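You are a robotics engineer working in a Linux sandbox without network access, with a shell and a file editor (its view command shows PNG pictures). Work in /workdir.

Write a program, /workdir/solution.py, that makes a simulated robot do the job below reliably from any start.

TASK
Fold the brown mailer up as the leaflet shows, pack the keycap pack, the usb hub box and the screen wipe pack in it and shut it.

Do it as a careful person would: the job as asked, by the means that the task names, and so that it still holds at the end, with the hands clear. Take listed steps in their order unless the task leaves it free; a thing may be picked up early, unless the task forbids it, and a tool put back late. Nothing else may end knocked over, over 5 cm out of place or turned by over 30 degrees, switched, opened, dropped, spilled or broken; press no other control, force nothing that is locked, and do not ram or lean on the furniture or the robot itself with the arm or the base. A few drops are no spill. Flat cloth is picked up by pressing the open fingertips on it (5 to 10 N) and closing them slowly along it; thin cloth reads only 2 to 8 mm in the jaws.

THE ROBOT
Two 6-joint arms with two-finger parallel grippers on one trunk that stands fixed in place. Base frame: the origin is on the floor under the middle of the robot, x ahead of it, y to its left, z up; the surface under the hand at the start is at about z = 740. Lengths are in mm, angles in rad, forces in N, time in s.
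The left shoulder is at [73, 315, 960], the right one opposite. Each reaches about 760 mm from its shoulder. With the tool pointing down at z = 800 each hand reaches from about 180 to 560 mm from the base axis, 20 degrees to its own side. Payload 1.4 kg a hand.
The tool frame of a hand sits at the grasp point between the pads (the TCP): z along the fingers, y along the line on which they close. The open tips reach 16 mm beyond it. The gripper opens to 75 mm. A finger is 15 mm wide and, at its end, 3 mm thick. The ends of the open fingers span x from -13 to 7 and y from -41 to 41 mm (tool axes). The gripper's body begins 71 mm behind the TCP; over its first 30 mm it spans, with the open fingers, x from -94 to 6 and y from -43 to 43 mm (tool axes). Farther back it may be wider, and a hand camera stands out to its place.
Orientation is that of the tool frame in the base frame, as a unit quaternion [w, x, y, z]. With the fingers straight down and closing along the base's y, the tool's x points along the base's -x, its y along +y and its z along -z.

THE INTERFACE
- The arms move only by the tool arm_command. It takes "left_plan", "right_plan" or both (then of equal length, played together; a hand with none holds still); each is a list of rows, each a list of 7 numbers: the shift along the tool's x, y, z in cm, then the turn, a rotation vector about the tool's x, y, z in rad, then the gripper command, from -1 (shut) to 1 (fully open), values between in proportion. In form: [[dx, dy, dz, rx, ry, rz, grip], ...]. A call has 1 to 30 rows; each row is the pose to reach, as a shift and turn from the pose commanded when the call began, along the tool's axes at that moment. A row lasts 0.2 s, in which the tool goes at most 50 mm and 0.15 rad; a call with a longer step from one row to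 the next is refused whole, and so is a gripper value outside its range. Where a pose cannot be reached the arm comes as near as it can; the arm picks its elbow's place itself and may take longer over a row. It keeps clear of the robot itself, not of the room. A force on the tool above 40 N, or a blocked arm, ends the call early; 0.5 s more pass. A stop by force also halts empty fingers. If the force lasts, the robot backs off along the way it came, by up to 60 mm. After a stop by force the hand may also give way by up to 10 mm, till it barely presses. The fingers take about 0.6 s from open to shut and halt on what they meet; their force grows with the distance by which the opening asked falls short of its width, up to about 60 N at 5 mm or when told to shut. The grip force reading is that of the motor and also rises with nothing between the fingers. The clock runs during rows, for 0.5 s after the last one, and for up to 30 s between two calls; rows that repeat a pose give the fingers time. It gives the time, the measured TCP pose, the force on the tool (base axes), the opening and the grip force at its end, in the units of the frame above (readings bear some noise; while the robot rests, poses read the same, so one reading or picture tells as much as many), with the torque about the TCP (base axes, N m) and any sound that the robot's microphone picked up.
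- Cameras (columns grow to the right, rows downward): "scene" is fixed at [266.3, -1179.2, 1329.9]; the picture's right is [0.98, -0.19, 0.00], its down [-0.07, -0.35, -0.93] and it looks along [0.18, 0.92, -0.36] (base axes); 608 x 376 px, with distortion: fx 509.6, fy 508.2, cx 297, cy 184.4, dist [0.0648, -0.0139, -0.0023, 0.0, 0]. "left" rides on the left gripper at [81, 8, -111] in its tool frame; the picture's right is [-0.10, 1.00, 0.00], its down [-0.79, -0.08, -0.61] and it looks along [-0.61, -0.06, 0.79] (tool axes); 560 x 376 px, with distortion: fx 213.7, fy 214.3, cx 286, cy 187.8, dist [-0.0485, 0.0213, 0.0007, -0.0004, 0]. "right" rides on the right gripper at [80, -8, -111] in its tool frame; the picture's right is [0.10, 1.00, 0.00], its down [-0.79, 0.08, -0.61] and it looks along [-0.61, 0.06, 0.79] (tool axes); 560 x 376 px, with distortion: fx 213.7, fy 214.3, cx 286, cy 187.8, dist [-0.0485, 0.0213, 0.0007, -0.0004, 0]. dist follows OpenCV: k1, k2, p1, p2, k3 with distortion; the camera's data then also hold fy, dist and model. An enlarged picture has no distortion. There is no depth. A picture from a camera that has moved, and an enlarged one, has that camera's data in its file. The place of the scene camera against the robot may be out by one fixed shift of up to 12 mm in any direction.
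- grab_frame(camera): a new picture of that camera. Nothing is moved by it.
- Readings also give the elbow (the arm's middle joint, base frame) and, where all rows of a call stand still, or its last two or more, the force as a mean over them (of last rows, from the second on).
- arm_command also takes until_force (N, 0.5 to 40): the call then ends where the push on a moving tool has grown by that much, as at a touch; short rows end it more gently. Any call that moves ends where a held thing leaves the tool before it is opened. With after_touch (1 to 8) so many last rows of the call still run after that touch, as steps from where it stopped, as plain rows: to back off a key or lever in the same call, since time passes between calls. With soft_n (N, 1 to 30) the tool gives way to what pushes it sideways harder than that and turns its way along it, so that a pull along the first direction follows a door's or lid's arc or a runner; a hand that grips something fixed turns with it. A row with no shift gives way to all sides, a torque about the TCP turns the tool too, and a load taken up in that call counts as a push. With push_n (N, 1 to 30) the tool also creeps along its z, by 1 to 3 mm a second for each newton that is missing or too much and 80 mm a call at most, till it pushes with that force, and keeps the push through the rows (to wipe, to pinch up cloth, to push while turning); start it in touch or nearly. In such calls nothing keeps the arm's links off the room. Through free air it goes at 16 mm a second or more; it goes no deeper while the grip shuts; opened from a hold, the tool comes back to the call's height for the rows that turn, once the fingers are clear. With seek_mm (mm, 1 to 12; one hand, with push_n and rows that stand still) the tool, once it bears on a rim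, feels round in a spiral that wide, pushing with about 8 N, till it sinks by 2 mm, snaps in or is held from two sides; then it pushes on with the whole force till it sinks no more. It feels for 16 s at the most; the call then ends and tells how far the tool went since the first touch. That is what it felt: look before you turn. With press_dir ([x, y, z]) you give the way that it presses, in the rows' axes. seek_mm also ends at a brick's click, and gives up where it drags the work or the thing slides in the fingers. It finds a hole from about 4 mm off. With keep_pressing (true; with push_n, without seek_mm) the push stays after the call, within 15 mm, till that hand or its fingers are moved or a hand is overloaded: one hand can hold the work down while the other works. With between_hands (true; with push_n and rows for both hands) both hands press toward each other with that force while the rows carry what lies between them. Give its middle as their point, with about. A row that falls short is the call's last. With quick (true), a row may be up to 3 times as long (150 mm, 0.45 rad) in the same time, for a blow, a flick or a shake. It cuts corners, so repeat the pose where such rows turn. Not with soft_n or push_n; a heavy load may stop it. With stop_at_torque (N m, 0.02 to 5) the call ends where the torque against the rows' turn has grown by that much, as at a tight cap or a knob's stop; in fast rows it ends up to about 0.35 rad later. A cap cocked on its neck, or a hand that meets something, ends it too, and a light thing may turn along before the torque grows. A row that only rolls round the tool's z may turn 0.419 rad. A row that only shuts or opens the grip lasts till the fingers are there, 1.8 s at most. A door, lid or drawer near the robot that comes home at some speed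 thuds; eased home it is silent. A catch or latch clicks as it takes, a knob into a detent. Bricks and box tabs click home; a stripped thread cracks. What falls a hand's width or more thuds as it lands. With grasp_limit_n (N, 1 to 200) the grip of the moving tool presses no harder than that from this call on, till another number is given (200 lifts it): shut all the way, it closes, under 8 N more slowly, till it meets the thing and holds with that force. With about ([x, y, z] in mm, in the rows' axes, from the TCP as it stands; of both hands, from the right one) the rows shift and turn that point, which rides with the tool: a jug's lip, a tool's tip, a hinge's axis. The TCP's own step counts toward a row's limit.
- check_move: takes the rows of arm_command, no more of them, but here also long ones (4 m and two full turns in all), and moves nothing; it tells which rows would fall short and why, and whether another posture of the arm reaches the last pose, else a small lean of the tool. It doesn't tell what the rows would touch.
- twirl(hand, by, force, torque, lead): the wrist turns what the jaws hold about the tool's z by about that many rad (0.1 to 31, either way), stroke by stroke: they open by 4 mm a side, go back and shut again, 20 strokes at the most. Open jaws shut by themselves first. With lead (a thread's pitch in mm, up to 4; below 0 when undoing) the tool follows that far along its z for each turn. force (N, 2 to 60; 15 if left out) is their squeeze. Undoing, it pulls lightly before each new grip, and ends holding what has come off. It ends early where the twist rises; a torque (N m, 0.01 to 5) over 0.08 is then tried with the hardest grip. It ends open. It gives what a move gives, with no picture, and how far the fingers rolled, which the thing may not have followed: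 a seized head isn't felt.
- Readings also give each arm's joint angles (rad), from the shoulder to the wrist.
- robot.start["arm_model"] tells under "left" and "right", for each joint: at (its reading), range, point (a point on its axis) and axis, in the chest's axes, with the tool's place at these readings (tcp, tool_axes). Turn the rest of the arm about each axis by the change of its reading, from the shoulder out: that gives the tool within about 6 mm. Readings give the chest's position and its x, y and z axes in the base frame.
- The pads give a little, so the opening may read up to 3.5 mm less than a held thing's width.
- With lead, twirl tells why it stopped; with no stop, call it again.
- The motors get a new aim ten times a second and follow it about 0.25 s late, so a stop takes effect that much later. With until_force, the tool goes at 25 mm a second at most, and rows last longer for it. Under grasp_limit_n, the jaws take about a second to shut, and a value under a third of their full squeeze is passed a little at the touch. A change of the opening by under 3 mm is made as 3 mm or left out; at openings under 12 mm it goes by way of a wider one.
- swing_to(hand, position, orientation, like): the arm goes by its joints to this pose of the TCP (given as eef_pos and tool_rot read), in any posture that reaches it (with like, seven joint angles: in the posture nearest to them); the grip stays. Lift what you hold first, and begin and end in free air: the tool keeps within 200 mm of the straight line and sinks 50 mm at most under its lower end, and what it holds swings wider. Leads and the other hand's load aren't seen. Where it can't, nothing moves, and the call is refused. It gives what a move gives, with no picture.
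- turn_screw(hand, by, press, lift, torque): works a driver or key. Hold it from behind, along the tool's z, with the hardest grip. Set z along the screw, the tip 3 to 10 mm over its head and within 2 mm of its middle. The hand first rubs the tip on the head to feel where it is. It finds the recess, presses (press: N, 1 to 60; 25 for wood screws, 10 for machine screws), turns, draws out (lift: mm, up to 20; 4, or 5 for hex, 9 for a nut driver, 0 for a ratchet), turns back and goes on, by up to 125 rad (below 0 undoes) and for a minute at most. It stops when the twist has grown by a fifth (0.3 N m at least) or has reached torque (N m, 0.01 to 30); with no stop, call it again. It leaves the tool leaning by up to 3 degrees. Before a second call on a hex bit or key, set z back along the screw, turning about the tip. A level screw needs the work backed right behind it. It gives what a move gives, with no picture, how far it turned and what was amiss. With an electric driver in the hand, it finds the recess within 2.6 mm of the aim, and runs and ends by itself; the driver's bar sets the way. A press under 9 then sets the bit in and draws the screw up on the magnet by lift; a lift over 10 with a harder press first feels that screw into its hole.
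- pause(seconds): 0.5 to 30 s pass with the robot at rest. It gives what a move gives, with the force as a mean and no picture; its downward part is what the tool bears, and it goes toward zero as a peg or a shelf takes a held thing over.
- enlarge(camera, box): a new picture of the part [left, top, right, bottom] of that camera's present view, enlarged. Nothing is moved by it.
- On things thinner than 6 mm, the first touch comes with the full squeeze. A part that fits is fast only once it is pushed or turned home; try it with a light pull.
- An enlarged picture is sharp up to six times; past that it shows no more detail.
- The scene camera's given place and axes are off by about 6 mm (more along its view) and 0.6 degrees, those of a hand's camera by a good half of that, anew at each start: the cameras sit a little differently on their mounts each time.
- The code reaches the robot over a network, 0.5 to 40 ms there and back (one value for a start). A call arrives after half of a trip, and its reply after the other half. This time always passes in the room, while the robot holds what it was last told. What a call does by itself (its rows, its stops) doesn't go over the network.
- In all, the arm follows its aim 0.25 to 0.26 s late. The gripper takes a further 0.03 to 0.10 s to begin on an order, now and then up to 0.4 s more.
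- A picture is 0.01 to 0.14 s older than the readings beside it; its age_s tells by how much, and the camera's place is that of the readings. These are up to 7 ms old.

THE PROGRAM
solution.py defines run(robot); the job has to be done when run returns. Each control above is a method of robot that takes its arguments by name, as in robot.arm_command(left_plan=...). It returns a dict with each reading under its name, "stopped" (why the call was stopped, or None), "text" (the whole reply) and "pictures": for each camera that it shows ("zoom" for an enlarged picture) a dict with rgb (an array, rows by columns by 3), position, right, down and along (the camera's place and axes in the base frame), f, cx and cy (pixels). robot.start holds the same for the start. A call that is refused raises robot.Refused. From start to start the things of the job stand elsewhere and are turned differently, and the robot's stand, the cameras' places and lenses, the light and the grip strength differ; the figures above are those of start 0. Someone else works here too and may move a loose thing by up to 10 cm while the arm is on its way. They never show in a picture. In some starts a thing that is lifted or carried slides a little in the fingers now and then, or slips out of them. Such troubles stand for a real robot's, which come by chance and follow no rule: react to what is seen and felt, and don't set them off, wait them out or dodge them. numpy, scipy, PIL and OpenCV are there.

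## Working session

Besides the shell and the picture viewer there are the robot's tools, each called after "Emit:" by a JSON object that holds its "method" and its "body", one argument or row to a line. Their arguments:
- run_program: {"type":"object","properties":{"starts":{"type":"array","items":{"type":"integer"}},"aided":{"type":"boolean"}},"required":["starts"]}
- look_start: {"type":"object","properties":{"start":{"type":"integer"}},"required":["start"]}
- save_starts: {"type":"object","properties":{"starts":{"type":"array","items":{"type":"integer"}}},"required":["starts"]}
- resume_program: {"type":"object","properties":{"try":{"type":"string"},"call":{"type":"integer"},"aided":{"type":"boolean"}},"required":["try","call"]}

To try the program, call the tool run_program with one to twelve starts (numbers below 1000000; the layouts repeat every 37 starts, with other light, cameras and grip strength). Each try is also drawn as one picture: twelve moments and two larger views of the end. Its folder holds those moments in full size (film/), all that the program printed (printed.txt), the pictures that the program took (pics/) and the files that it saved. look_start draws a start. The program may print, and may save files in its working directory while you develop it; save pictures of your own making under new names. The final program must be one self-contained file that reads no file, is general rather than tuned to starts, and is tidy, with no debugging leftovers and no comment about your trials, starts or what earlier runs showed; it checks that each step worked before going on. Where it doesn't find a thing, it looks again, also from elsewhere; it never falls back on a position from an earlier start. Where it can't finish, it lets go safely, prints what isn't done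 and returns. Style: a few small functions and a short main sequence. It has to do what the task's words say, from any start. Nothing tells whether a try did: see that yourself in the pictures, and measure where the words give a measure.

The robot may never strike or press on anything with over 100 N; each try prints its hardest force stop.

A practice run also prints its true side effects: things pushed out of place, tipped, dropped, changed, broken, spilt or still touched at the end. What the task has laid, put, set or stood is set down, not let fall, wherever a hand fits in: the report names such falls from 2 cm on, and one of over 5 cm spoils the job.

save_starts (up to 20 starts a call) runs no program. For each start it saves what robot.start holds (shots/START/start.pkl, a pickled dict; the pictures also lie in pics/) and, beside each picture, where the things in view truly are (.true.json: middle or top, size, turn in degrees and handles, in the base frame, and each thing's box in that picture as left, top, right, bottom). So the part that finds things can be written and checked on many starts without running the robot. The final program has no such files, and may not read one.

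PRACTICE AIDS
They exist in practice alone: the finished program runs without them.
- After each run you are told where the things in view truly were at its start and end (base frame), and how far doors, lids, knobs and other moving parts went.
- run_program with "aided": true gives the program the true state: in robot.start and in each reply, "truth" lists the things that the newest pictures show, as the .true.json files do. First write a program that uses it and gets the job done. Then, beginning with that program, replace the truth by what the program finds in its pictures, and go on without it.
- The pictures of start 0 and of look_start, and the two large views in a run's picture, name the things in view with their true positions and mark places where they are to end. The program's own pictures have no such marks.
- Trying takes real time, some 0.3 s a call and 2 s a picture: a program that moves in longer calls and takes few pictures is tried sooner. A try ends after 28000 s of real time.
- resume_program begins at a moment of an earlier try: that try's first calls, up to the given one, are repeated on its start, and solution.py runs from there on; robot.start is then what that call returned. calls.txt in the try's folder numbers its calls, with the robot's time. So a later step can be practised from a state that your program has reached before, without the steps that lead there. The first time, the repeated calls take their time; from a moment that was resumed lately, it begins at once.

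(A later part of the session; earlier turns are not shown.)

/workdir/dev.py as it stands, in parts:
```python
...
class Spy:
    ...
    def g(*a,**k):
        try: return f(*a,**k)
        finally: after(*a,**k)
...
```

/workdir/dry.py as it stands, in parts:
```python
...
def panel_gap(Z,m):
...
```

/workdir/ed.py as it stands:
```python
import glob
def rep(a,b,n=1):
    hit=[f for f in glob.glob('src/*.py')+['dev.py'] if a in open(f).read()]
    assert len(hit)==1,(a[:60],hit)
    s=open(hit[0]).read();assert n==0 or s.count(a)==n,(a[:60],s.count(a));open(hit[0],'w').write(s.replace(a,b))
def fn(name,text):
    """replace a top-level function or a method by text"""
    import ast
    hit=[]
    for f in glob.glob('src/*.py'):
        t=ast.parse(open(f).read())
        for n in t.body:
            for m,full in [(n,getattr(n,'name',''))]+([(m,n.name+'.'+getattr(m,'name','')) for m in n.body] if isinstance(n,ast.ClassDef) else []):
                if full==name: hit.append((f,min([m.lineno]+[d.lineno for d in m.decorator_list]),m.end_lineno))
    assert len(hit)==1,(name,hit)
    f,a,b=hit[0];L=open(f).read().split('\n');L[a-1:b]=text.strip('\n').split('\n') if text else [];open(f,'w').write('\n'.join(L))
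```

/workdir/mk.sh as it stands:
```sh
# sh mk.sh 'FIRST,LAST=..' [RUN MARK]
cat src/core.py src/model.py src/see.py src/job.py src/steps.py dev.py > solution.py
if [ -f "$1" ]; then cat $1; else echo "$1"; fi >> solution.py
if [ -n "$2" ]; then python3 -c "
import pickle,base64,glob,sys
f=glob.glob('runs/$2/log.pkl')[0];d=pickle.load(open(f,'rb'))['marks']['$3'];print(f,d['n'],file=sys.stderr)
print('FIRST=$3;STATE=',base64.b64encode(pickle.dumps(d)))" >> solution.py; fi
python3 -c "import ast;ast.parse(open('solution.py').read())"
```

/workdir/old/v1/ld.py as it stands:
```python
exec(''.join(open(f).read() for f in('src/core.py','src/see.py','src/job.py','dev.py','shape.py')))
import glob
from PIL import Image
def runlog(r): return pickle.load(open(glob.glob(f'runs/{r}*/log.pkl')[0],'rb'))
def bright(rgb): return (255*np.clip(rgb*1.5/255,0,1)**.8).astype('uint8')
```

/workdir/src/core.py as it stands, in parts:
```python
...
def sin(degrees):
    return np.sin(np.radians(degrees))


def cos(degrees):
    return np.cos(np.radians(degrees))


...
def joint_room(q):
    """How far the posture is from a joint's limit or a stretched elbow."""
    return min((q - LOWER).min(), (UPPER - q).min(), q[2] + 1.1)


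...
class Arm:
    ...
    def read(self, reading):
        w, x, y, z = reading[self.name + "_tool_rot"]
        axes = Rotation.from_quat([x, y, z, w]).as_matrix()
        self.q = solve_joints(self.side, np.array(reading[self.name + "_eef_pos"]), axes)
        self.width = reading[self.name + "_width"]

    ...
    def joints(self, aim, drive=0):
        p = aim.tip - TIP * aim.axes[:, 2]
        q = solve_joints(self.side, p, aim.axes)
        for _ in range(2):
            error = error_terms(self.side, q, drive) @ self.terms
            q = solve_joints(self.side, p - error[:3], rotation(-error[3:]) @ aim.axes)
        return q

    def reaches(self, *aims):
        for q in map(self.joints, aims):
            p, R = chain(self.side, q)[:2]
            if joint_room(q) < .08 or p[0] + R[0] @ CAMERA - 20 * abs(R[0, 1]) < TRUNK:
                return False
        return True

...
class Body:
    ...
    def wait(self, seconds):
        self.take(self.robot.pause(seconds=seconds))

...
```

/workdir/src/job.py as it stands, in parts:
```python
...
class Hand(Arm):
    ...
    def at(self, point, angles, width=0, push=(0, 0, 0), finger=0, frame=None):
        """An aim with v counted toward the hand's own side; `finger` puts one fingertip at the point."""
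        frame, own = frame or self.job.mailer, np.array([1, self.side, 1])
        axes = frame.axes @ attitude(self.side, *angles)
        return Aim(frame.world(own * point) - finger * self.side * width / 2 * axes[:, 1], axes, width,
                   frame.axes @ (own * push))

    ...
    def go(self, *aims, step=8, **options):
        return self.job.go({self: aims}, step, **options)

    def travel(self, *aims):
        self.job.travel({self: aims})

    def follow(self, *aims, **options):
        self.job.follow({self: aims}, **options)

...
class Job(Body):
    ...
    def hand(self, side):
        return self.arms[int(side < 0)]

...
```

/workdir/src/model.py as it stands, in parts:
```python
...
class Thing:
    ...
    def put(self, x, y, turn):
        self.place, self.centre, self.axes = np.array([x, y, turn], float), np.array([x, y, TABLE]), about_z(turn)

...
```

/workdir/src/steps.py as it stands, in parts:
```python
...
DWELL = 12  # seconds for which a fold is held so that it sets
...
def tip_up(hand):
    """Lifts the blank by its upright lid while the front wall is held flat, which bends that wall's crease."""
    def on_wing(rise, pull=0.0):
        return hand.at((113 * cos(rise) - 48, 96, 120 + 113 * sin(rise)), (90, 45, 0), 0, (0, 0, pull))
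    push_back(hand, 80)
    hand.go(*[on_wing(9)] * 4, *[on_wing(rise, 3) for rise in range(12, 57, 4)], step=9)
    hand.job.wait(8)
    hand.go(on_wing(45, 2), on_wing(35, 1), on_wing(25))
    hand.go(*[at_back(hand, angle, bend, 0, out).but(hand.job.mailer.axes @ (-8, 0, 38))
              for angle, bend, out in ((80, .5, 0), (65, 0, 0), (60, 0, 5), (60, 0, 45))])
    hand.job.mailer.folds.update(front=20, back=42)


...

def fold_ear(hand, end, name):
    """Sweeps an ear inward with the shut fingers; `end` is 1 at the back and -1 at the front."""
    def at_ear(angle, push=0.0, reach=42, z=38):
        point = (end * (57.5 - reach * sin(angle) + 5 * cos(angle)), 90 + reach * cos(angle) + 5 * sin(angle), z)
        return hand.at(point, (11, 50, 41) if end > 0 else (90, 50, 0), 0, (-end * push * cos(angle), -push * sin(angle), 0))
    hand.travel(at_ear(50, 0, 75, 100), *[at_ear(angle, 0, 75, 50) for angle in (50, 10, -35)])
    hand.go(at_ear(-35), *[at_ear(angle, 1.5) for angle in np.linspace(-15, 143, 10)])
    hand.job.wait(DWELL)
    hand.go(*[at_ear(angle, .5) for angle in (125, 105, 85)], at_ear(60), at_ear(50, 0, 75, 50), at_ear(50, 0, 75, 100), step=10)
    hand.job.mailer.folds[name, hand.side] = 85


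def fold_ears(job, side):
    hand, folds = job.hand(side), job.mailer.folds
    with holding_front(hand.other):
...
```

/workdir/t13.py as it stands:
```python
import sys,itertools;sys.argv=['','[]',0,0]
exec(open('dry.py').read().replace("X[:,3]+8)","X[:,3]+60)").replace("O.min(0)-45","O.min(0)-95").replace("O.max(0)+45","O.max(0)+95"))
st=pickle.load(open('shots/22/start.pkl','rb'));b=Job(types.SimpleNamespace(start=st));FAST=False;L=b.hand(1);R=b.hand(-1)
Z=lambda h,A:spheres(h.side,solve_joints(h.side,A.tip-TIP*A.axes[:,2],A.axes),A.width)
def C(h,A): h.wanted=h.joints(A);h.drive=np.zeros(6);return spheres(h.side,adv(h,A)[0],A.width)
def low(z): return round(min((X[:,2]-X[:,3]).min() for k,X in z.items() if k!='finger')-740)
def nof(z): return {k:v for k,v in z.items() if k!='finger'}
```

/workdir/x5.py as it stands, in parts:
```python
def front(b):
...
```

```bash
cd /workdir && tail -n +11 runs/068_start0/out.txt | cut -c1-150
```

```text
 look l #121 [364 -2 3] a=0.94 err[ 0.5 -0.7 -0.6] B=32(31) Lid=-1(1)
   push_back #122 L[192 94 105]e[-2 -2 -1]w69 R[-74 -21 -1]e[-2 -7 -7]w0 M[-1 1 1]
   push_back #124 L[42 97 130]e[-3 -1 -3]w69 M[-1 1 1]/2 B=80 F=2 lw=3 Lid=7
   tip_up #125 L[22 97 215]e[7 1 1]w2 R[-73 -20 -1]e[-2 -7 -7]w0 M[-17 0 0]/45 B=44 F=45 lw=0 lo=3 Lid=4 ro=3
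   wait #126 M[-17 0 1]/45 B=43
   tip_up #127 L[60 98 168]e[6 2 0]w2 R[-73 -20 -1]e[-1 -7 -7]w0 M[-2 1 0]/18 B=63 F=18 lo=2 Lid=11 ro=2
   tip_up #128 L[123 107 192]e[0 -1 0]w70 M[-2 1 1]/16 B=39 F=16 lo=3 Lid=8 ro=3
   holding #129 L[121 108 190]e[-2 0 -2]w70 R[-67 -10 59]e[5 3 3]w0 M[1 2 0] B=32 F=18 lo=0 Lid=6 ro=0
 look r #132 [365 0 3] a=0.98 err[-0.8 -0.1 0.2] F=18(18) B=34(32) Lid=3(6)
   holding #134 L[20 25 30]e[-2 0 -1]w0 R[-32 -153 198]e[-1 -1 -2]w0 M[1 0 0]
   holding #135 L[20 24 14]e[-2 -1 0]w0
   holding #136 L[18 28 2]e[-4 3 -4]w0f25 R[-33 -153 198]e[-1 -1 -2]w0
 look r #139 [365 0 3] a=0.98 err[-1.2 -0.2 0.3] F=18(18) B=33(32) Lid=5(6)
   fold_front #140 L[18 28 2]e[-4 3 -4]w0 R[-115 -44 43]e[-1 -2 0]w36
   fold_front #141 R[-95 -42 12]e[2 0 1]w37
   fold_front #143 L[18 28 2]e[-5 3 -4]w0 R[-4 -42 42]e[-2 0 2]w37f12 F=140 lfe=-8 rfe=-8
   wait #144 R[-3 -42 41]e[-2 0 1]w37 F=141 lfe=-13 rfe=-13
   fold_front #145 R[-70 -42 84]e[0 0 0]w36 F=84 lfe=-1 rfe=-1
 look r #148 [366 0 3] a=0.97 err[0.1 0.3 0.1] F=83(84) Lid=5(6)
   holding #149 L[24 21 61]e[3 -4 5]w0 R[-32 -151 198]e[-1 0 -2]w0 M[0 0 0]
== 6 stand the back wall up call 149 t=296
   holding #151 L[22 22 61]e[1 -3 5]w0 R[-1 -179 30]e[-1 -1 -1]w69
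   holding #152 R[-2 -179 13]e[-2 -1 -1]w69
   holding #153 R[-2 -179 6]e[-2 -1 0]w69f27
 look l #156 [366 1 3] a=0.91 err[0.2 1.5 0.3] F=85(84) B=35(32) Lid=3(6)
   push_back #157 L[188 95 109]e[-2 -1 -2]w69 R[-2 -181 6]e[-2 -2 0]w69 M[0 -1 0]
   push_back #159 L[-48 92 57]e[4 2 0]w69 B=138 lbe=-2 lw=4 rbe=-2
   wait #160 L[-49 91 56]e[3 2 -1]w69 B=139 lbe=-7 rbe=-7
   fold_back #161 L[95 110 165]e[1 1 0]w69 B=81 lbe=-1 lw=1 Lid=8 rbe=-1
 look l #164 [368 1 3] a=0.93 err[2.1 0.8 0.5] F=83(84) B=82(80) Lid=6(8)
   holding #165 L[-33 151 201]e[-1 0 1]w0 R[1 -178 59]e[4 1 3]w69 M[-2 -1 0] B=80
== 7 fold the ears in call 165 t=344
   holding #167 R[-58 -57 69]e[-2 -2 -1]w30
   holding #168 R[-56 -54 52]e[0 1 -1]w30
   holding #169 R[-55 -56 47]e[1 -1 2]w3f25 M[3 -2 0] B=78 F=90
 look l #172 [371 -1 3] a=0.92 err[ 0.4 0.2 -0.2] F=88(90) B=79(78) Lid=7(8)
   fold_ear #173 L[105 149 50]e[1 0 0]w0 R[-58 -55 47]e[1 -1 2]w3 M[0 0 0]
   fold_ear #174 L[74 100 56]e[45 41 18]w0f9 R[-54 -57 47]e[5 -4 2]w3 M[7 -6 -4] B=101 F=91 lbe=10 Lid=6 ro=1
   wait #175 L[74 100 56]e[46 40 18]w0 M[7 -7 -4] B=100
   fold_ear #176 L[6 141 105]e[3 -1 5]w0 R[-57 -57 47]e[2 -3 2]w3 M[0 -2 0] B=82 lbe=0 lw=-1
   fold_ear #177 L[-106 149 51]e[-1 0 1]w0
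   fold_ear #178 L[-35 60 36]e[-6 0 -2]w0 R[-57 -56 47]e[3 -3 2]w3 lfe=152
   wait #179
   fold_ear #180 L[-1 142 102]e[2 0 2]w0 F=90 lfe=90
 look l #183 [372 -6 3] a=0.93 err[ 0.9 -2.6 -0. ] F=90(90) B=81(82) Lid=6(6) lfe=85(90) lbe=-0(0)
== FAIL Trouble('an ear still sticks out') ['run:1345', 'fold_ears:1018']
```

```bash
cd /workdir && grep -n -A16 "^def ear" xa.py | cut -c1-220; ls runs/068_start0/film runs/068_start0/pics | tail -30
```

```text
9:def ear(b,s,sg,top=143,e0=-30):
10-    an=(11,50,41) if sg>0 else (90,50,0);n='back ear' if sg>0 else 'front ear'
11-    def E(e,T=1.5,d=42,z=38,off=5): return b.at(s,(sg*(57.5-d*sin(e)+off*cos(e)),90+d*cos(e)+off*sin(e),z),an,0,(-sg*T*cos(e),-T*sin(e),0))
12-    b.go(s,*[E(e,0,75,50) for e in np.linspace(50,e0,3)],step=30)
13-    b.go(s,E(e0,0),*[E(e) for e in np.linspace(e0+15,top,10)],step=8);S.st(n);b.wait(10)
14-    b.go(s,*[E(e,.5) for e in(125,105,85)],E(60,0),E(50,0,75,50),step=10);S.st('rel');b.mailer.folds[n,s]=85
15-def nudge(b,s):
16-    an=(90,55,0);b.go(s,b.at(s,(20,165,130),an),b.at(s,(112,165,125),an),step=30)
17-    b.go(s,b.at(s,(112,120,125),an),b.at(s,(48,120,130),an),b.at(s,(75,120,130),an),b.at(s,(75,165,130),an),step=12);S.st('nudge')
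18-def wall(b,s):
19-    at=b.at;z=4.5
20-    def L(A,R=0,T=0,r=63.4,up=0): return at(s,(-5,160+r*cos(A),z+up+r*sin(A)),(0,30,8+A/3),50,(0,-R*cos(A)-T*sin(A),T*cos(A)-R*sin(A)),1)
21-    b.go(s,L(0,r=74,up=25),step=30)
22-    b.go(s,L(0,r=71),L(0,0,-2,71),step=6);S.st('down');z+=(b.arms[s].tip()-b.arms[s].aim.tip)[2]
23-    b.go(s,L(0,0,-1,71),L(0,2,-1),L(0,4,-1),L(0,4,-1),L(0,4,0),step=6);S.st('in')
24-    b.go(s,L(8,4,1),L(20,4,1),L(35,4,1.5),L(50,4,1.8),L(60,4,1.8),step=4);S.st('lifted',cam(s));b.wait(3)
25-    b.go(s,L(45,2,1),L(35,0,0),L(30,0,0,78),step=5);S.st('rest',cam(s)+'!')
10_402s.png
11_411s.png

runs/068_start0/pics:
129_left.json
129_left.png
131_right.json
131_right.png
141_left.json
141_left.png
143_right.json
143_right.png
151_left.json
151_left.png
165_right.json
165_right.png
172_right.json
172_right.png
183_right.json
183_right.png
192_left.json
192_left.png
202_left.json
202_left.png
210_left.json
210_left.png
224_left.json
224_left.png
225_zoom.json
225_zoom.png
```

View /workdir/runs/068_start0/film.png

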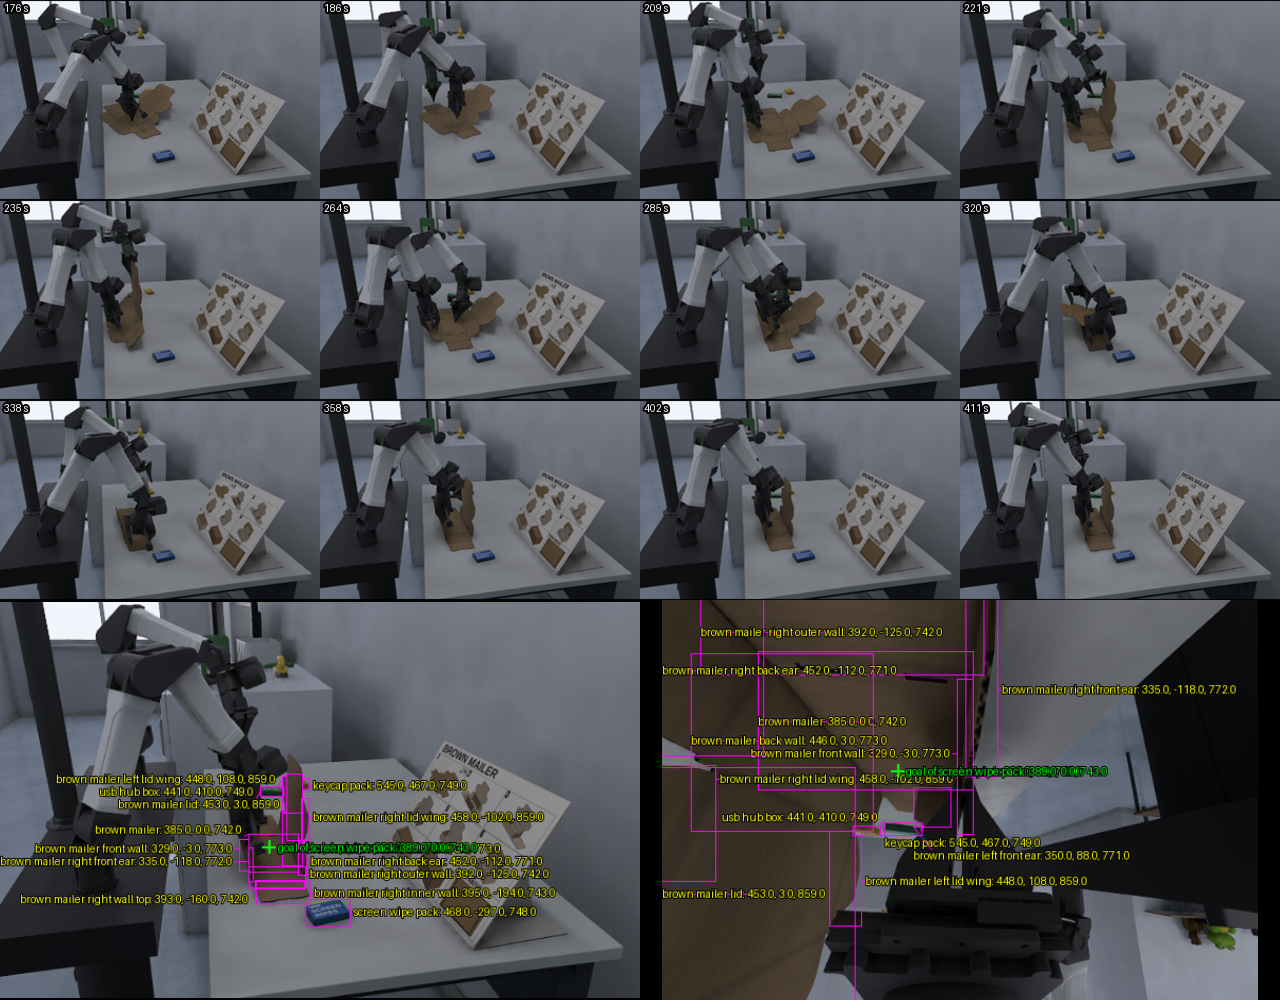

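```bash
cd /workdir && cat > t14.py <<'E'
exec(open('t13.py').read())
m=b.mailer;m.put(365,0,0)
def ear(h,end,angle,att,reach=40,z=24,push=0):
    return h.at((end*(57.5-reach*sin(angle)+5*cos(angle)),90+reach*cos(angle)+5*sin(angle),z),att)
for h,o in((L,R),(R,L)):
  H=Z(o,o.at((-56.5,55,45),(90,35,0)))
  for att in((90,50,0),(75,50,0),(60,50,0),(60,50,15),(45,50,15),(45,50,0),(70,45,-10),(30,50,25),(11,50,41)):
    o_=[]
    for e in(-25,0,45,90,120,145):
        m.folds.update({'back':88,'front':90,'lid':5,('back ear',h.side):max(e,0)});A=ear(h,1,e,att);z=Z(h,A);g=panel_gap(z,m);o_.append(f"{g[0]}{g[1][:1]}{str(g[2]).strip('()')[:5]}")
    print(att,o_,low(z),h.reaches(A),round(gap(z,H)[0]))
E
python3 t14.py
```

```text
(90, 50, 0) ["-2r'wing", "0r'wing", "-2r'wing", "-2r'wing", "-3r'wing", "-10m'wing"] 25 True 89
(75, 50, 0) ["-2r'wing", "1r'wing", "-3r'wing", "-3r'wing", "-3r'wing", "-3r'wing"] 25 True 77
(60, 50, 0) ["-2r'wing", "-1f'wing", "1r'wing", "-3r'wing", "-3r'wing", "-3r'wing"] 25 True 68
(60, 50, 15) ["-3r'wing", "0r'wing", "-1f'wing", "-2r'wing", "-3r'wing", "-3r'wing"] 22 True 87
(45, 50, 15) ["-3r'wing", "-1r'wing", "2f'wing", "0r'wing", "-3r'wing", "-3r'wing"] 22 True 84
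(45, 50, 0) ["-3r'wing", "-1f'wing", "6f'back", "4r'wing", "2r'wing", "-3r'wing"] 25 True 58
(70, 45, -10) ["-3r'wing", "-3r'wing", "-2r'wing", "9r'wing", '6rlid', '-3rlid'] 40 True 53
(30, 50, 25) ["-1r'wing", "4r'wing", "6f'back", "6f'wing", "0f'wing", "-3r'wing"] 20 True 103
(11, 50, 41) ["-1f'back", "9f'back", "8f'back", "16f'back", "11r'fron", "5f'wing"] 15 True 107
(90, 50, 0) ["-2r'wing", "0r'wing", "-2r'wing", "-2r'wing", "-3r'wing", "-10m'wing"] 25 True 89
(75, 50, 0) ["-2r'wing", "1r'wing", "-3r'wing", "-3r'wing", "-3r'wing", "-3r'wing"] 25 True 77
(60, 50, 0) ["-2r'wing", "-1f'wing", "1r'wing", "-3r'wing", "-3r'wing", "-3r'wing"] 25 True 68
(60, 50, 15) ["-3r'wing", "0r'wing", "-1f'wing", "-2r'wing", "-3r'wing", "-3r'wing"] 22 True 87
(45, 50, 15) ["-3r'wing", "-1r'wing", "2f'wing", "0r'wing", "-3r'wing", "-3r'wing"] 22 True 84
(45, 50, 0) ["-3r'wing", "-1f'wing", "6f'back", "4r'wing", "2r'wing", "-3r'wing"] 25 True 58
(70, 45, -10) ["-3r'wing", "-3r'wing", "-2r'wing", "9r'wing", '6rlid', '-3rlid'] 40 True 53
(30, 50, 25) ["-1r'wing", "4r'wing", "6f'back", "6f'wing", "0f'wing", "-3r'wing"] 20 True 103
(11, 50, 41) ["-1f'back", "9f'back", "8f'back", "16f'back", "11r'fron", "5f'wing"] 15 True 107
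```

```bash
cd /workdir && cat > t14.py <<'E'
exec(open('t13.py').read())
m=b.mailer;m.put(365,0,0)
def ear(h,end,angle,att,reach=40,z=24,push=0):
    return h.at((end*(57.5-reach*sin(angle)+5*cos(angle)),90+reach*cos(angle)+5*sin(angle),z),att)
for h,o in((L,R),):
  H=Z(o,o.at((-56.5,55,45),(90,35,0)))
  for p0,z1 in((0,24),(10,24),(10,36)):
    o_=[]
    for e in(-35,-20,0,25,45,70,90,120,145):
        m.folds.update({'back':88,'front':90,'lid':5,('back ear',h.side):max(e,0)});A=ear(h,1,e,(11,np.interp(e,(20,110),(p0,50)),41),z=np.interp(e,(60,120),(24,z1)));z=Z(h,A);g=panel_gap(z,m);o_.append(f"{g[0]}{g[1][:1]}{str(g[2]).strip('()')[:7]}/{low(z)}/{joint_room(h.joints(A)):.1f}/{round(gap(z,H)[0])}")
    print(p0,z1,*o_)
E
python3 t14.py
```

```text
0 24 21f'back e/55/0.7/196 13f'back e/55/0.7/197 5f'back e/55/0.7/195 7f'back e/55/0.8/187 4r'wing',/53/0.8/176 2r'wing',/47/0.7/155 6r'wing',/38/0.5/139 11r'front /15/0.3/119 5f'wing',/15/0.3/107
10 24 12r'wing',/54/0.8/191 8f'back e/54/0.8/193 6f'back e/54/0.8/192 5f'back e/53/0.8/186 7f'back e/50/0.8/173 5r'wing',/44/0.6/154 11r'wing',/34/0.5/139 11r'front /15/0.3/119 5f'wing',/15/0.3/107
10 36 12r'wing',/54/0.8/191 8f'back e/54/0.8/193 6f'back e/54/0.8/192 5f'back e/53/0.8/186 7f'back e/50/0.8/173 5r'wing',/46/0.6/154 12r'wing',/40/0.4/137 16f'wing',/27/0.3/114 4f'wing',/27/0.4/101
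```

```bash
cd /workdir && cat > e.py <<'E'
from ed import *
fn('fold_ear','''
def fold_ear(hand, end, name):
    """Sweeps an ear inward with the shut fingers; `end` is 1 at the back and -1 at the front."""
    def at_ear(angle, push=0.0, reach=41, z=None):
        point = (end * (57.5 - reach * sin(angle) + 5 * cos(angle)), 90 + reach * cos(angle) + 5 * sin(angle),
                 z or np.interp(angle, (50, 110), (25, 36)))
        return hand.at(point, (11, np.interp(angle, (10, 100), (10, 50)), 41) if end > 0 else (90, 50, 0), 0,
                       (-end * push * cos(angle), -push * sin(angle), 0))
    hand.travel(at_ear(50, 0, 75, 100), *[at_ear(angle, 0, 75, 45) for angle in (50, 10, -35)])
    hand.go(at_ear(-35), *[at_ear(angle, 1.5) for angle in np.linspace(-15, 140, 10)])
    hand.job.wait(DWELL)
    hand.go(*[at_ear(angle, .5) for angle in (125, 105, 85)], at_ear(60), at_ear(50, 0, 75, 50), at_ear(50, 0, 75, 100), step=10)
    hand.job.mailer.folds[name, hand.side] = 85
''')
rep("range(12, 57, 4)","range(12, 65, 4)")
E
python3 e.py; python3 dry.py '[0]' 5 8; sh mk.sh "LAST=17;TRIES=1" 068_start0 7
```

```text
start 0runs/068_start0/log.pkl 165
```

Emit:
{"method": "resume_program", "body": {
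  "try": "068_start0",
  "call": 165,
  "aided": true
}}

```text
start 0: the program ran to its end; ended at 410 s after 19 calls; force stops 0; side effects: parcel front is still touched; picture: runs/069_start0/film.png
truly, at the start (base frame, mm): brown mailer middle [417.0, 91.0, 741.0], turned -55.0 degrees; keycap pack middle [545.0, 467.0, 749.0], turned 97.0 degrees; brown mailer inside top [420.0, 93.0, 743.0], turned -55.0 degrees; usb hub box middle [441.0, 410.0, 749.0], turned 167.0 degrees; screen wipe pack middle [451.0, -262.0, 748.0], turned -85.0 degrees; brown mailer front wall middle [345.0, 40.0, 741.0], turned to 0.0 degrees (shut 90.0, open 0.0); brown mailer right front ear middle [412.0, -53.0, 741.0], turned to -0.0 degrees (shut 90.0, open 0.0); brown mailer left front ear middle [279.0, 135.0, 741.0], turned to -0.0 degrees (shut 90.0, open 0.0); brown mailer right outer wall middle [489.0, -11.0, 741.0], turned to -0.0 degrees (shut 90.0, open 0.0); brown mailer left outer wall middle [344.0, 193.0, 741.0], turned to -0.0 degrees (shut 90.0, open 0.0); brown mailer right wall top middle [509.0, -40.0, 741.0], turned to 0.0 degrees (shut 90.0, open 0.0); brown mailer left wall top middle [324.0, 221.0, 741.0], turned to 0.0 degrees (shut 90.0, open 0.0); brown mailer right inner wall middle [529.0, -68.0, 741.0], turned to 0.0 degrees (shut 90.0, open 0.0); brown mailer back wall middle [489.0, 142.0, 741.0], turned to -0.0 degrees (shut 90.0, open 0.0); brown mailer left inner wall middle [304.0, 249.0, 741.0], turned to 0.0 degrees (shut 90.0, open 0.0); brown mailer right back ear middle [554.0, 47.0, 741.0], turned to 0.0 degrees (shut 90.0, open 0.0)
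truly, at the end (base frame, mm): brown mailer middle [384.0, 4.0, 742.0], turned -86.0 degrees; keycap pack middle [545.0, 467.0, 749.0], turned 97.0 degrees; brown mailer inside top [388.0, 4.0, 743.0], turned -86.0 degrees; usb hub box middle [441.0, 410.0, 749.0], turned 167.0 degrees; screen wipe pack middle [468.0, -297.0, 748.0], turned 10.0 degrees; brown mailer right front ear middle [335.0, -115.0, 772.0], turned to -0.9 degrees (shut 90.0, open 0.0); brown mailer front wall middle [328.0, 0.0, 773.0], turned to 90.1 degrees (shut 90.0, open 0.0); brown mailer right outer wall middle [392.0, -121.0, 742.0], turned to 0.1 degrees (shut 90.0, open 0.0); brown mailer right wall top middle [394.0, -156.0, 742.0], turned to -0.3 degrees (shut 90.0, open 0.0); brown mailer right back ear middle [453.0, -107.0, 771.0], turned to -1.3 degrees (shut 90.0, open 0.0); brown mailer back wall middle [446.0, 7.0, 773.0], turned to 81.4 degrees (shut 90.0, open 0.0); brown mailer right lid wing middle [457.0, -97.0, 859.0], turned to -0.0 degrees (shut 90.0, open 0.0); brown mailer left lid wing middle [444.0, 113.0, 859.0], turned to 0.8 degrees (shut 90.0, open 0.0); brown mailer lid middle [451.0, 8.0, 859.0], turned to 7.9 degrees (shut 90.0, open 0.0); brown mailer right inner wall middle [396.0, -190.0, 742.0], turned to 0.3 degrees (shut 90.0, open 0.0); brown mailer left front ear middle [348.0, 92.0, 772.0], turned to 89.8 degrees (shut 90.0, open 0.0)
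truly, parts that move: brown mailer front wall turns from 90 (shut) to 0 (open) degrees: 0 at the start, 0 to 141.2 on the way, 90.1 at the end; brown mailer right front ear turns from 90 (shut) to 0 (open) degrees: -0 at the start, -13.1 to -0 on the way, -0.9 at the end; brown mailer left front ear turns from 90 (shut) to 0 (open) degrees: -0 at the start, -13.1 to 150.3 on the way, 89.8 at the end; brown mailer right outer wall turns from 90 (shut) to 0 (open) degrees: -0 at the start, -0.2 to 2.9 on the way, 0.1 at the end; brown mailer left outer wall turns from 90 (shut) to 0 (open) degrees: -0 at the start, -0 to 2.9 on the way, -0 at the end; brown mailer right wall top turns from 90 (shut) to 0 (open) degrees: 0 at the start, -0.3 to 0.1 on the way, -0.3 at the end; brown mailer left wall top turns from 90 (shut) to 0 (open) degrees: 0 at the start, 0 to 0.1 on the way, 0.1 at the end; brown mailer right inner wall turns from 90 (shut) to 0 (open) degrees: 0 at the start, 0 to 0.4 on the way, 0.3 at the end
```

```bash
cd /workdir && tail -n +5 runs/069_start0/out.txt | cut -c1-150
```

```text
 look l #172 [371 0 3] a=0.92 err[ 0.9 0. -0. ] F=88(90) B=79(78) Lid=7(8)
   fold_ear #173 L[105 149 44]e[0 1 -1]w0 R[-57 -55 47]e[2 -1 2]w2 M[-1 0 0]
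   fold_ear #174 L[35 57 45]e[8 -4 9]w0 B=82 lbe=20
   wait #175 L[35 57 44]e[8 -4 8]w0
   fold_ear #176 L[4 141 102]e[1 -1 2]w0 B=81 lbe=17
   fold_ear #177 L[-106 149 45]e[-2 0 0]w0 R[-57 -54 47]e[2 0 2]w2
   fold_ear #178 L[-34 61 35]e[-7 -1 -1]w0 lfe=150
   wait #179 L[-34 61 34]e[-7 -1 -2]w0 M[-1 1 0]
   fold_ear #180 L[-1 142 101]e[2 0 1]w0 R[-57 -55 47]e[2 -1 2]w2 lfe=90
 look l #183 [370 -1 3] a=0.92 err[ 0.1 -1.8 -0.1] F=90(90) B=82(81) Lid=6(8) lfe=84(90) lbe=16(17)
== FAIL Trouble('an ear still sticks out') ['run:1347', 'fold_ears:1020']
```

```bash
cd /workdir && sh mk.sh "
FINE=('fold_ear',)
def test(b):
    h=b.hand(1)
    with holding_front(h.other): fold_ear(h,1,'back ear')
" 068_start0 7
```

```text
runs/068_start0/log.pkl 165
```

Emit:
{"method": "resume_program", "body": {
  "try": "068_start0",
  "call": 165,
  "aided": true
}}

```text
start 0: the program ran to its end; ended at 391 s after 27 calls; force stops 0; side effects: none; picture: runs/070_start0/film.png
truly, at the start (base frame, mm): brown mailer middle [417.0, 91.0, 741.0], turned -55.0 degrees; keycap pack middle [545.0, 467.0, 749.0], turned 97.0 degrees; brown mailer inside top [420.0, 93.0, 743.0], turned -55.0 degrees; usb hub box middle [441.0, 410.0, 749.0], turned 167.0 degrees; screen wipe pack middle [451.0, -262.0, 748.0], turned -85.0 degrees; brown mailer front wall middle [345.0, 40.0, 741.0], turned to 0.0 degrees (shut 90.0, open 0.0); brown mailer right front ear middle [412.0, -53.0, 741.0], turned to -0.0 degrees (shut 90.0, open 0.0); brown mailer left front ear middle [279.0, 135.0, 741.0], turned to -0.0 degrees (shut 90.0, open 0.0); brown mailer right outer wall middle [489.0, -11.0, 741.0], turned to -0.0 degrees (shut 90.0, open 0.0); brown mailer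 left outer wall middle [344.0, 193.0, 741.0], turned to -0.0 degrees (shut 90.0, open 0.0); brown mailer right wall top middle [509.0, -40.0, 741.0], turned to 0.0 degrees (shut 90.0, open 0.0); brown mailer left wall top middle [324.0, 221.0, 741.0], turned to 0.0 degrees (shut 90.0, open 0.0); brown mailer right inner wall middle [529.0, -68.0, 741.0], turned to 0.0 degrees (shut 90.0, open 0.0); brown mailer back wall middle [489.0, 142.0, 741.0], turned to -0.0 degrees (shut 90.0, open 0.0); brown mailer left inner wall middle [304.0, 249.0, 741.0], turned to 0.0 degrees (shut 90.0, open 0.0); brown mailer right back ear middle [554.0, 47.0, 741.0], turned to 0.0 degrees (shut 90.0, open 0.0)
truly, at the end (base frame, mm): brown mailer middle [384.0, 3.0, 742.0], turned -87.0 degrees; keycap pack middle [545.0, 467.0, 749.0], turned 97.0 degrees; brown mailer inside top [388.0, 3.0, 743.0], turned -87.0 degrees; usb hub box middle [441.0, 410.0, 749.0], turned 167.0 degrees; screen wipe pack middle [468.0, -297.0, 748.0], turned 10.0 degrees; brown mailer left lid wing middle [446.0, 112.0, 859.0], turned to 0.8 degrees (shut 90.0, open 0.0); brown mailer right front ear middle [331.0, -115.0, 771.0], turned to -0.9 degrees (shut 90.0, open 0.0); brown mailer front wall middle [325.0, -1.0, 773.0], turned to 84.0 degrees (shut 90.0, open 0.0); brown mailer left front ear middle [318.0, 114.0, 771.0], turned to -0.9 degrees (shut 90.0, open 0.0); brown mailer left back ear middle [432.0, 120.0, 772.0], turned to 17.6 degrees (shut 90.0, open 0.0); brown mailer left wall top middle [375.0, 162.0, 742.0], turned to 0.1 degrees (shut 90.0, open 0.0); brown mailer left outer wall middle [377.0, 128.0, 742.0], turned to -0.0 degrees (shut 90.0, open 0.0); brown mailer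 left inner wall middle [373.0, 197.0, 742.0], turned to -0.0 degrees (shut 90.0, open 0.0); brown mailer right lid wing middle [458.0, -98.0, 859.0], turned to -0.0 degrees (shut 90.0, open 0.0); brown mailer right outer wall middle [391.0, -122.0, 742.0], turned to 0.2 degrees (shut 90.0, open 0.0); brown mailer lid middle [453.0, 7.0, 859.0], turned to 7.9 degrees (shut 90.0, open 0.0)
truly, parts that move: brown mailer front wall turns from 90 (shut) to 0 (open) degrees: 0 at the start, 0 to 90.4 on the way, 84 at the end; brown mailer right front ear turns from 90 (shut) to 0 (open) degrees: -0 at the start, -0.9 to -0 on the way, -0.9 at the end; brown mailer left front ear turns from 90 (shut) to 0 (open) degrees: -0 at the start, -0.9 to -0 on the way, -0.9 at the end; brown mailer right outer wall turns from 90 (shut) to 0 (open) degrees: -0 at the start, -0 to 0.2 on the way, 0.2 at the end; brown mailer left outer wall turns from 90 (shut) to 0 (open) degrees: -0 at the start, -0 to -0 on the way, -0 at the end; brown mailer right wall top turns from 90 (shut) to 0 (open) degrees: 0 at the start, -0.3 to 0 on the way, -0.3 at the end; brown mailer left wall top turns from 90 (shut) to 0 (open) degrees: 0 at the start, 0 to 0.1 on the way, 0.1 at the end; brown mailer right inner wall turns from 90 (shut) to 0 (open) degrees: 0 at the start, 0 to 0.3 on the way, 0.3 at the end
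```

```bash
cd /workdir && tail -n +5 runs/070_start0/out.txt | cut -c1-150
```

```text
   fold_ear #173 L[105 149 45]e[0 1 0]w0 R[-57 -55 46]e[2 -1 1]w2 M[-1 1 0]
   . #174 L[82 120 24]e[-3 -1 -1]w0
   . #175 L[66 128 23]e[-7 0 -2]w0 B=82 lbe=8
   . #176 L[58 130 24]e[-2 -1 -1]w0 B=86 lbe=14
   . #177 L[42 131 24]e[-7 1 -1]w0 B=88 lbe=32
   . #178 L[20 126 20]e[-17 1 -5]w0 B=84 lbe=50
   . #179 L[10 114 21]e[-17 -4 -5]w0 B=81 lbe=22
   . #180 L[6 104 25]e[-15 -4 -4]w0
   . #181 L[5 92 29]e[-11 -4 -3]w0
   . #182 L[13 80 36]e[-4 -4 1]w0
   . #183 L[24 66 43]e[4 -6 7]w0
   fold_ear #184 L[35 57 46]e[7 -5 10]w0
   wait #185 L[34 58 42]e[7 -3 6]w0
   . #186 L[21 70 37]e[0 0 1]w0
   . #187 L[15 84 37]e[-1 0 2]w0
   . #188 L[26 98 38]e[9 0 7]w0
   . #189 L[31 116 28]e[6 1 1]w0 lbe=18
   . #190 L[6 142 51]e[2 0 1]w0
   fold_ear #191 L[4 141 102]e[1 -1 2]w0
   holding #192 L[2 142 101]e[-1 0 1]w0 R[-57 -52 98]e[2 2 3]w30 F=84
```

```bash
cd /workdir && cat > e.py <<'E'
from ed import *
fn('fold_ear','''
def fold_ear(hand, end, name):
    """Sweeps an ear inward with the shut fingers; `end` is 1 at the back and -1 at the front."""
    def at_ear(angle, reach=37, z=None):
        point = (end * (57.5 - reach * sin(angle) + 5 * cos(angle)), 90 + reach * cos(angle) + 5 * sin(angle),
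                 z or np.interp(angle, (50, 110), (25, 33)))
        return hand.at(point, (11, np.interp(angle, (10, 100), (10, 50)), 41) if end > 0 else (90, 50, 0))
    hand.travel(at_ear(50, 75, 100), *[at_ear(angle, 75, 45) for angle in (50, 10, -35)])
    hand.follow(*map(at_ear, np.linspace(-35, 145, 12)))
    hand.job.wait(DWELL)
    hand.go(*map(at_ear, (125, 105, 85, 60)), at_ear(50, 75, 50), at_ear(50, 75, 100), step=10)
    hand.job.mailer.folds[name, hand.side] = 85
''')
E
python3 e.py; python3 dry.py '[0]' 7 8; sh mk.sh "LAST=17;TRIES=1" 068_start0 7
```

```text
start 0
  fold_ear:170 fold_ears:181 8 {'panel': (2.0, 'rail', ('wing', 1), 1, 7)}runs/068_start0/log.pkl 165
```

Emit:
{"method": "resume_program", "body": {
  "try": "068_start0",
  "call": 165,
  "aided": true
}}

```text
start 0: the program ran to its end; ended at 595 s after 114 calls; force stops 0; side effects: parcel front is still touched; picture: runs/071_start0/film.png
truly, at the start (base frame, mm): brown mailer middle [417.0, 91.0, 741.0], turned -55.0 degrees; keycap pack middle [545.0, 467.0, 749.0], turned 97.0 degrees; brown mailer inside top [420.0, 93.0, 743.0], turned -55.0 degrees; usb hub box middle [441.0, 410.0, 749.0], turned 167.0 degrees; screen wipe pack middle [451.0, -262.0, 748.0], turned -85.0 degrees; brown mailer front wall middle [345.0, 40.0, 741.0], turned to 0.0 degrees (shut 90.0, open 0.0); brown mailer right front ear middle [412.0, -53.0, 741.0], turned to -0.0 degrees (shut 90.0, open 0.0); brown mailer left front ear middle [279.0, 135.0, 741.0], turned to -0.0 degrees (shut 90.0, open 0.0); brown mailer right outer wall middle [489.0, -11.0, 741.0], turned to -0.0 degrees (shut 90.0, open 0.0); brown mailer left outer wall middle [344.0, 193.0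, 741.0], turned to -0.0 degrees (shut 90.0, open 0.0); brown mailer right wall top middle [509.0, -40.0, 741.0], turned to 0.0 degrees (shut 90.0, open 0.0); brown mailer left wall top middle [324.0, 221.0, 741.0], turned to 0.0 degrees (shut 90.0, open 0.0); brown mailer right inner wall middle [529.0, -68.0, 741.0], turned to 0.0 degrees (shut 90.0, open 0.0); brown mailer back wall middle [489.0, 142.0, 741.0], turned to -0.0 degrees (shut 90.0, open 0.0); brown mailer left inner wall middle [304.0, 249.0, 741.0], turned to 0.0 degrees (shut 90.0, open 0.0); brown mailer right back ear middle [554.0, 47.0, 741.0], turned to 0.0 degrees (shut 90.0, open 0.0)
truly, at the end (base frame, mm): brown mailer middle [386.0, 3.0, 742.0], turned -86.0 degrees; keycap pack middle [545.0, 467.0, 749.0], turned 97.0 degrees; brown mailer inside top [390.0, 3.0, 743.0], turned -86.0 degrees; usb hub box middle [441.0, 410.0, 749.0], turned 167.0 degrees; screen wipe pack middle [468.0, -297.0, 748.0], turned 10.0 degrees; brown mailer left front ear middle [348.0, 95.0, 772.0], turned to 79.8 degrees (shut 90.0, open 0.0); brown mailer right inner wall middle [394.0, -101.0, 810.0], turned to 66.9 degrees (shut 90.0, open 0.0); brown mailer front wall middle [330.0, -1.0, 773.0], turned to 90.2 degrees (shut 90.0, open 0.0); brown mailer right front ear middle [362.0, -90.0, 772.0], turned to 88.2 degrees (shut 90.0, open 0.0); brown mailer right wall top middle [396.0, -129.0, 794.0], turned to 38.5 degrees (shut 90.0, open 0.0); brown mailer right outer wall middle [395.0, -110.0, 766.0], turned to 51.6 degrees (shut 90.0, open 0.0); brown mailer left outer wall middle [377.0, 127.0, 742.0], turned to 0.2 degrees (shut 90.0, open 0.0); brown mailer left back ear middle [416.0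, 100.0, 775.0], turned to 78.6 degrees (shut 90.0, open 0.0); brown mailer right back ear middle [430.0, -88.0, 775.0], turned to 80.1 degrees (shut 90.0, open 0.0); brown mailer right lid wing middle [462.0, -97.0, 859.0], turned to 1.4 degrees (shut 90.0, open 0.0); brown mailer left wall top middle [374.0, 162.0, 742.0], turned to 0.1 degrees (shut 90.0, open 0.0)
truly, parts that move: brown mailer front wall turns from 90 (shut) to 0 (open) degrees: 0 at the start, 0 to 91.3 on the way, 90.2 at the end; brown mailer right front ear turns from 90 (shut) to 0 (open) degrees: -0 at the start, -0.9 to 148.2 on the way, 88.2 at the end; brown mailer left front ear turns from 90 (shut) to 0 (open) degrees: -0 at the start, -0.9 to 146.3 on the way, 79.8 at the end; brown mailer right outer wall turns from 90 (shut) to 0 (open) degrees: -0 at the start, -0 to 89.8 on the way, 51.6 at the end; brown mailer left outer wall turns from 90 (shut) to 0 (open) degrees: -0 at the start, -0 to 0.2 on the way, 0.2 at the end; brown mailer right wall top turns from 90 (shut) to 0 (open) degrees: 0 at the start, -0.3 to 68.8 on the way, 38.5 at the end; brown mailer left wall top turns from 90 (shut) to 0 (open) degrees: 0 at the start, 0 to 0.1 on the way, 0.1 at the end; brown mailer right inner wall turns from 90 (shut) to 0 (open) degrees: 0 at the start, 0 to 110.1 on the way, 66.9 at the end
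```

```bash
cd /workdir && tail -n +5 runs/071_start0/out.txt | cut -c1-150
```

```text
 look l #172 [372 0 3] a=0.94 err[1.6 0.5 0. ] F=88(90) B=81(79) Lid=6(8)
   fold_ear #173 L[104 150 45]e[0 1 0]w0 R[-58 -55 47]e[2 -1 2]w2 M[-2 -1 0]
   fold_ear #174 L[80 117 23]e[-3 -1 -2]w0
   fold_ear #175 L[76 124 25]e[1 0 0]w0
   fold_ear #176 L[68 127 26]e[4 0 1]w0 B=82 lbe=7
   fold_ear #177 L[57 128 26]e[4 1 1]w0 B=89 lbe=13
   fold_ear #178 L[39 127 25]e[-5 3 0]w0 B=92 lbe=36
   fold_ear #179 L[32 121 23]e[-2 2 -2]w0 lbe=48
   fold_ear #180 L[24 112 24]e[-3 0 -3]w0 B=90 lbe=66
   fold_ear #181 L[20 102 27]e[-2 1 -2]w0 B=85 lbe=81
   fold_ear #182 L[17 91 28]e[-4 0 -3]w0 B=80 lbe=95
   fold_ear #183 L[28 78 39]e[7 -2 6]w0 R[-58 -56 47]e[2 -1 2]w2 B=75 lbe=113
   fold_ear #184 L[26 70 33]e[1 -1 0]w0 lbe=122
   fold_ear #185 L[33 62 34]e[1 0 1]w0 B=70 lbe=133
   wait #186 L[33 62 34]e[0 0 1]w0 R[-58 -55 47]e[2 -1 2]w2 M[-1 -1 0]
   fold_ear #187 L[7 141 103]e[4 -1 3]w0 R[-57 -55 47]e[3 -1 2]w2 lbe=79
   fold_ear #188 L[-107 148 45]e[-2 -1 0]w0
   fold_ear #189 L[-83 117 25]e[0 -1 0]w0
   fold_ear #190 L[-71 123 27]e[3 -1 2]w0
   fold_ear #191 L[-65 127 25]e[-1 1 0]w0
   fold_ear #192 L[-58 127 24]e[-5 0 -1]w0 lfe=7
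   fold_ear #193 L[-49 124 24]e[-6 -1 -1]w0 lfe=23
   fold_ear #194 L[-40 120 24]e[-6 1 -1]w0 lfe=37
   fold_ear #195 L[-26 115 24]e[0 4 -3]w0 lfe=57
   fold_ear #196 L[-14 102 30]e[8 1 1]w0 lfe=80
   fold_ear #197 L[-15 91 30]e[5 -1 -1]w0 lfe=96
   fold_ear #198 L[-17 81 37]e[5 0 4]w0 lfe=110
   fold_ear #199 L[-27 71 33]e[-2 1 0]w0 lfe=132
   fold_ear #200 L[-31 61 33]e[1 -1 0]w0 lfe=146
   wait #201 L[-31 61 33]e[2 -2 0]w0 M[-1 0 0]
   fold_ear #202 L[-3 141 101]e[0 -1 1]w0 lfe=87
 look l #205 [372 -2 3] a=0.92 err[ 0.6 -2.9 -0.1] F=89(90) B=69(70) Lid=7(8) lfe=85(87) lbe=84(79)
   holding #206 L[-31 153 199]e[-1 0 -1]w0 R[-56 -51 97]e[4 2 2]w30 M[-1 3 0] F=84
== 8 fold the ears in call 206 t=427
   holding #208 L[-60 56 68]e[-4 1 -2]w30 R[-58 -52 97]e[2 0 2]w30
   holding #209 L[-56 54 53]e[0 -1 0]w30
   holding #210 L[-56 58 45]e[0 3 0]w2f24 F=91
 look r #213 [370 0 3] a=0.97 err[-0.7 -0.5 0.1] F=89(91) B=70(70) Lid=8(8)
   fold_ear #214 L[-55 55 45]e[0 3 0]w2 R[104 -150 43]e[-1 -1 -2]w0 M[1 1 0]
   fold_ear #215 R[83 -119 24]e[0 -2 -1]w0 rbe=2
   fold_ear #216 R[76 -122 25]e[2 2 0]w0 B=76 rbe=4
   fold_ear #217 R[66 -128 26]e[3 -1 1]w0 B=84 rbe=8
   fold_ear #218 R[56 -129 26]e[3 -1 1]w0 B=89 rbe=15
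   fold_ear #219 R[37 -127 24]e[-6 -2 -1]w0 B=91 rbe=39
   fold_ear #220 R[32 -120 24]e[-2 -1 -1]w0 B=90 rbe=51
   fold_ear #221 R[23 -111 25]e[-4 0 -2]w0 B=87 rbe=68
   fold_ear #222 R[21 -101 29]e[-1 1 0]w0 B=81 rbe=84
   fold_ear #223 L[-55 55 45]e[0 2 0]w2 R[15 -91 25]e[-5 1 -6]w0 B=79 rbe=97
   fold_ear #224 R[23 -82 32]e[1 -1 -1]w0 B=75 rbe=108
   fold_ear #225 R[28 -70 35]e[3 1 2]w0 B=74 rbe=123
   fold_ear #226 R[35 -61 37]e[2 2 4]w0 B=69 rbe=135
   wait #227 R[35 -61 36]e[2 1 3]w0
   fold_ear #228 R[7 -142 104]e[4 0 4]w0 rbe=80
   fold_ear #229 L[-54 55 45]e[1 2 0]w2 R[-105 -150 44]e[0 -2 -1]w0
   fold_ear #230 R[-82 -118 25]e[1 0 0]w0
   fold_ear #231 R[-72 -125 25]e[2 -1 0]w0
   fold_ear #232 R[-66 -127 25]e[-2 0 0]w0
   fold_ear #233 R[-57 -127 25]e[-4 0 0]w0 rfe=7
   fold_ear #234 R[-49 -125 24]e[-6 -1 -1]w0 rfe=21
   fold_ear #235 R[-38 -118 25]e[-4 1 0]w0 rfe=42
   fold_ear #236 R[-26 -114 25]e[1 -3 -2]w0 rfe=60
   fold_ear #237 R[-14 -103 29]e[8 -1 0]w0 rfe=81
   fold_ear #238 R[-15 -92 31]e[5 0 0]w0 rfe=97
   fold_ear #239 R[-19 -82 34]e[2 -2 1]w0 rfe=112
   fold_ear #240 R[-25 -70 33]e[1 1 0]w0 M[1 0 0] rfe=132
   fold_ear #241 R[-32 -62 33]e[1 1 0]w0 rfe=148
   wait #242 R[-31 -62 33]e[1 1 0]w0 M[2 0 0]
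   fold_ear #243 R[-3 -139 102]e[0 3 2]w0 rfe=88
 look r #246 [371 1 3] a=0.97 err[-1. 1.4 -0.1] F=89(91) B=69(69) Lid=8(8) rfe=86(88) rbe=88(80)
   holding #247 L[-50 51 97]e[6 -1 2]w30 R[-32 -150 199]e[-2 1 -1]w0 M[1 0 0] F=84 lfe=80
== 9 roll the side walls in call 247 t=510
   holding #249 L[-57 58 68]e[0 3 -2]w30
   holding #250 L[-58 57 52]e[-1 2 -1]w30
   holding #251 L[-57 58 43]e[0 3 -2]w3f24 M[0 -1 1] F=90 Lid=7
 look r #254 [368 0 4] a=0.97 err[-2.5 0.1 -0.2] Lid=8(7)
   nudge_back #255 L[-54 59 43]e[0 3 -2]w3 R[109 -169 124]e[-3 1 -1]w0 M[2 0 0]
   nudge_back #256 R[20 -169 151]e[0 1 1]w0 B=83
 look r #259 [371 0 3] a=0.96 err[-0.3 0.1 -0.4] F=89(90) B=83(83) Lid=7(7)
   pry #260 L[-56 59 43]e[0 3 -2]w3 R[-6 -210 32]e[-1 -1 -1]w49 M[0 0 0]
   pry #261 R[-8 -207 7]e[-3 0 -1]w49f9
   pry #262 R[-9 -200 7]e[-4 -1 -1]w49 B=82
   pry #263 R[-8 -199 7]e[-3 -1 -1]w49
   pry #264 R[-8 -179 66]e[-3 -10 -5]w49 M[1 0 0] ri=15 rt=37
   wait #265 R[-8 -177 69]e[-3 -8 -3]w49 rt=39
   pry #266 L[-56 59 43]e[0 2 -2]w3 R[-5 -206 53]e[0 0 0]w49 ri=4 rt=20
 look r #269 [372 0 4] a=0.95 err[ 0. -0.2 0.1] F=89(90) B=84(82) Lid=8(7) rt=24(20)
   roll_side #270 L[-57 60 43]e[0 2 -2]w3 R[-7 -233 52]e[-2 0 -1]w0 M[0 0 0]
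   roll_side #271 R[-7 -216 9]e[-2 -2 -2]w0
   roll_side #273 L[-57 59 43]e[0 2 -2]w3 R[15 -89 15]e[3 -1 1]w14 B=81 rbe=90 rfe=90 ri=106 ro=90 rt=69
   latch_side #274 R[14 -89 17]e[-2 0 -5]w14 M[0 0 0]/1 F=91 ri=107 rt=68
   latch_side #275 L[-57 59 44]e[0 2 -1]w3 R[15 -88 20]e[-1 0 -2]w16 M[0 0 0] B=82 F=90 ri=109 rt=65
   latch_side #276 R[14 -88 20]e[-2 0 -2]w16 ri=110 rt=64
   latch_side #277 R[15 -90 20]e[-1 -2 -2]w16 rt=66
   latch_side #278 R[-34 -84 91]e[0 1 1]w30 B=81 rbe=80 rfe=88 ri=67 ro=52 rt=38
== FAIL Trouble('the tabs did not click') ['run:1346', 'fold_side:1086']
```

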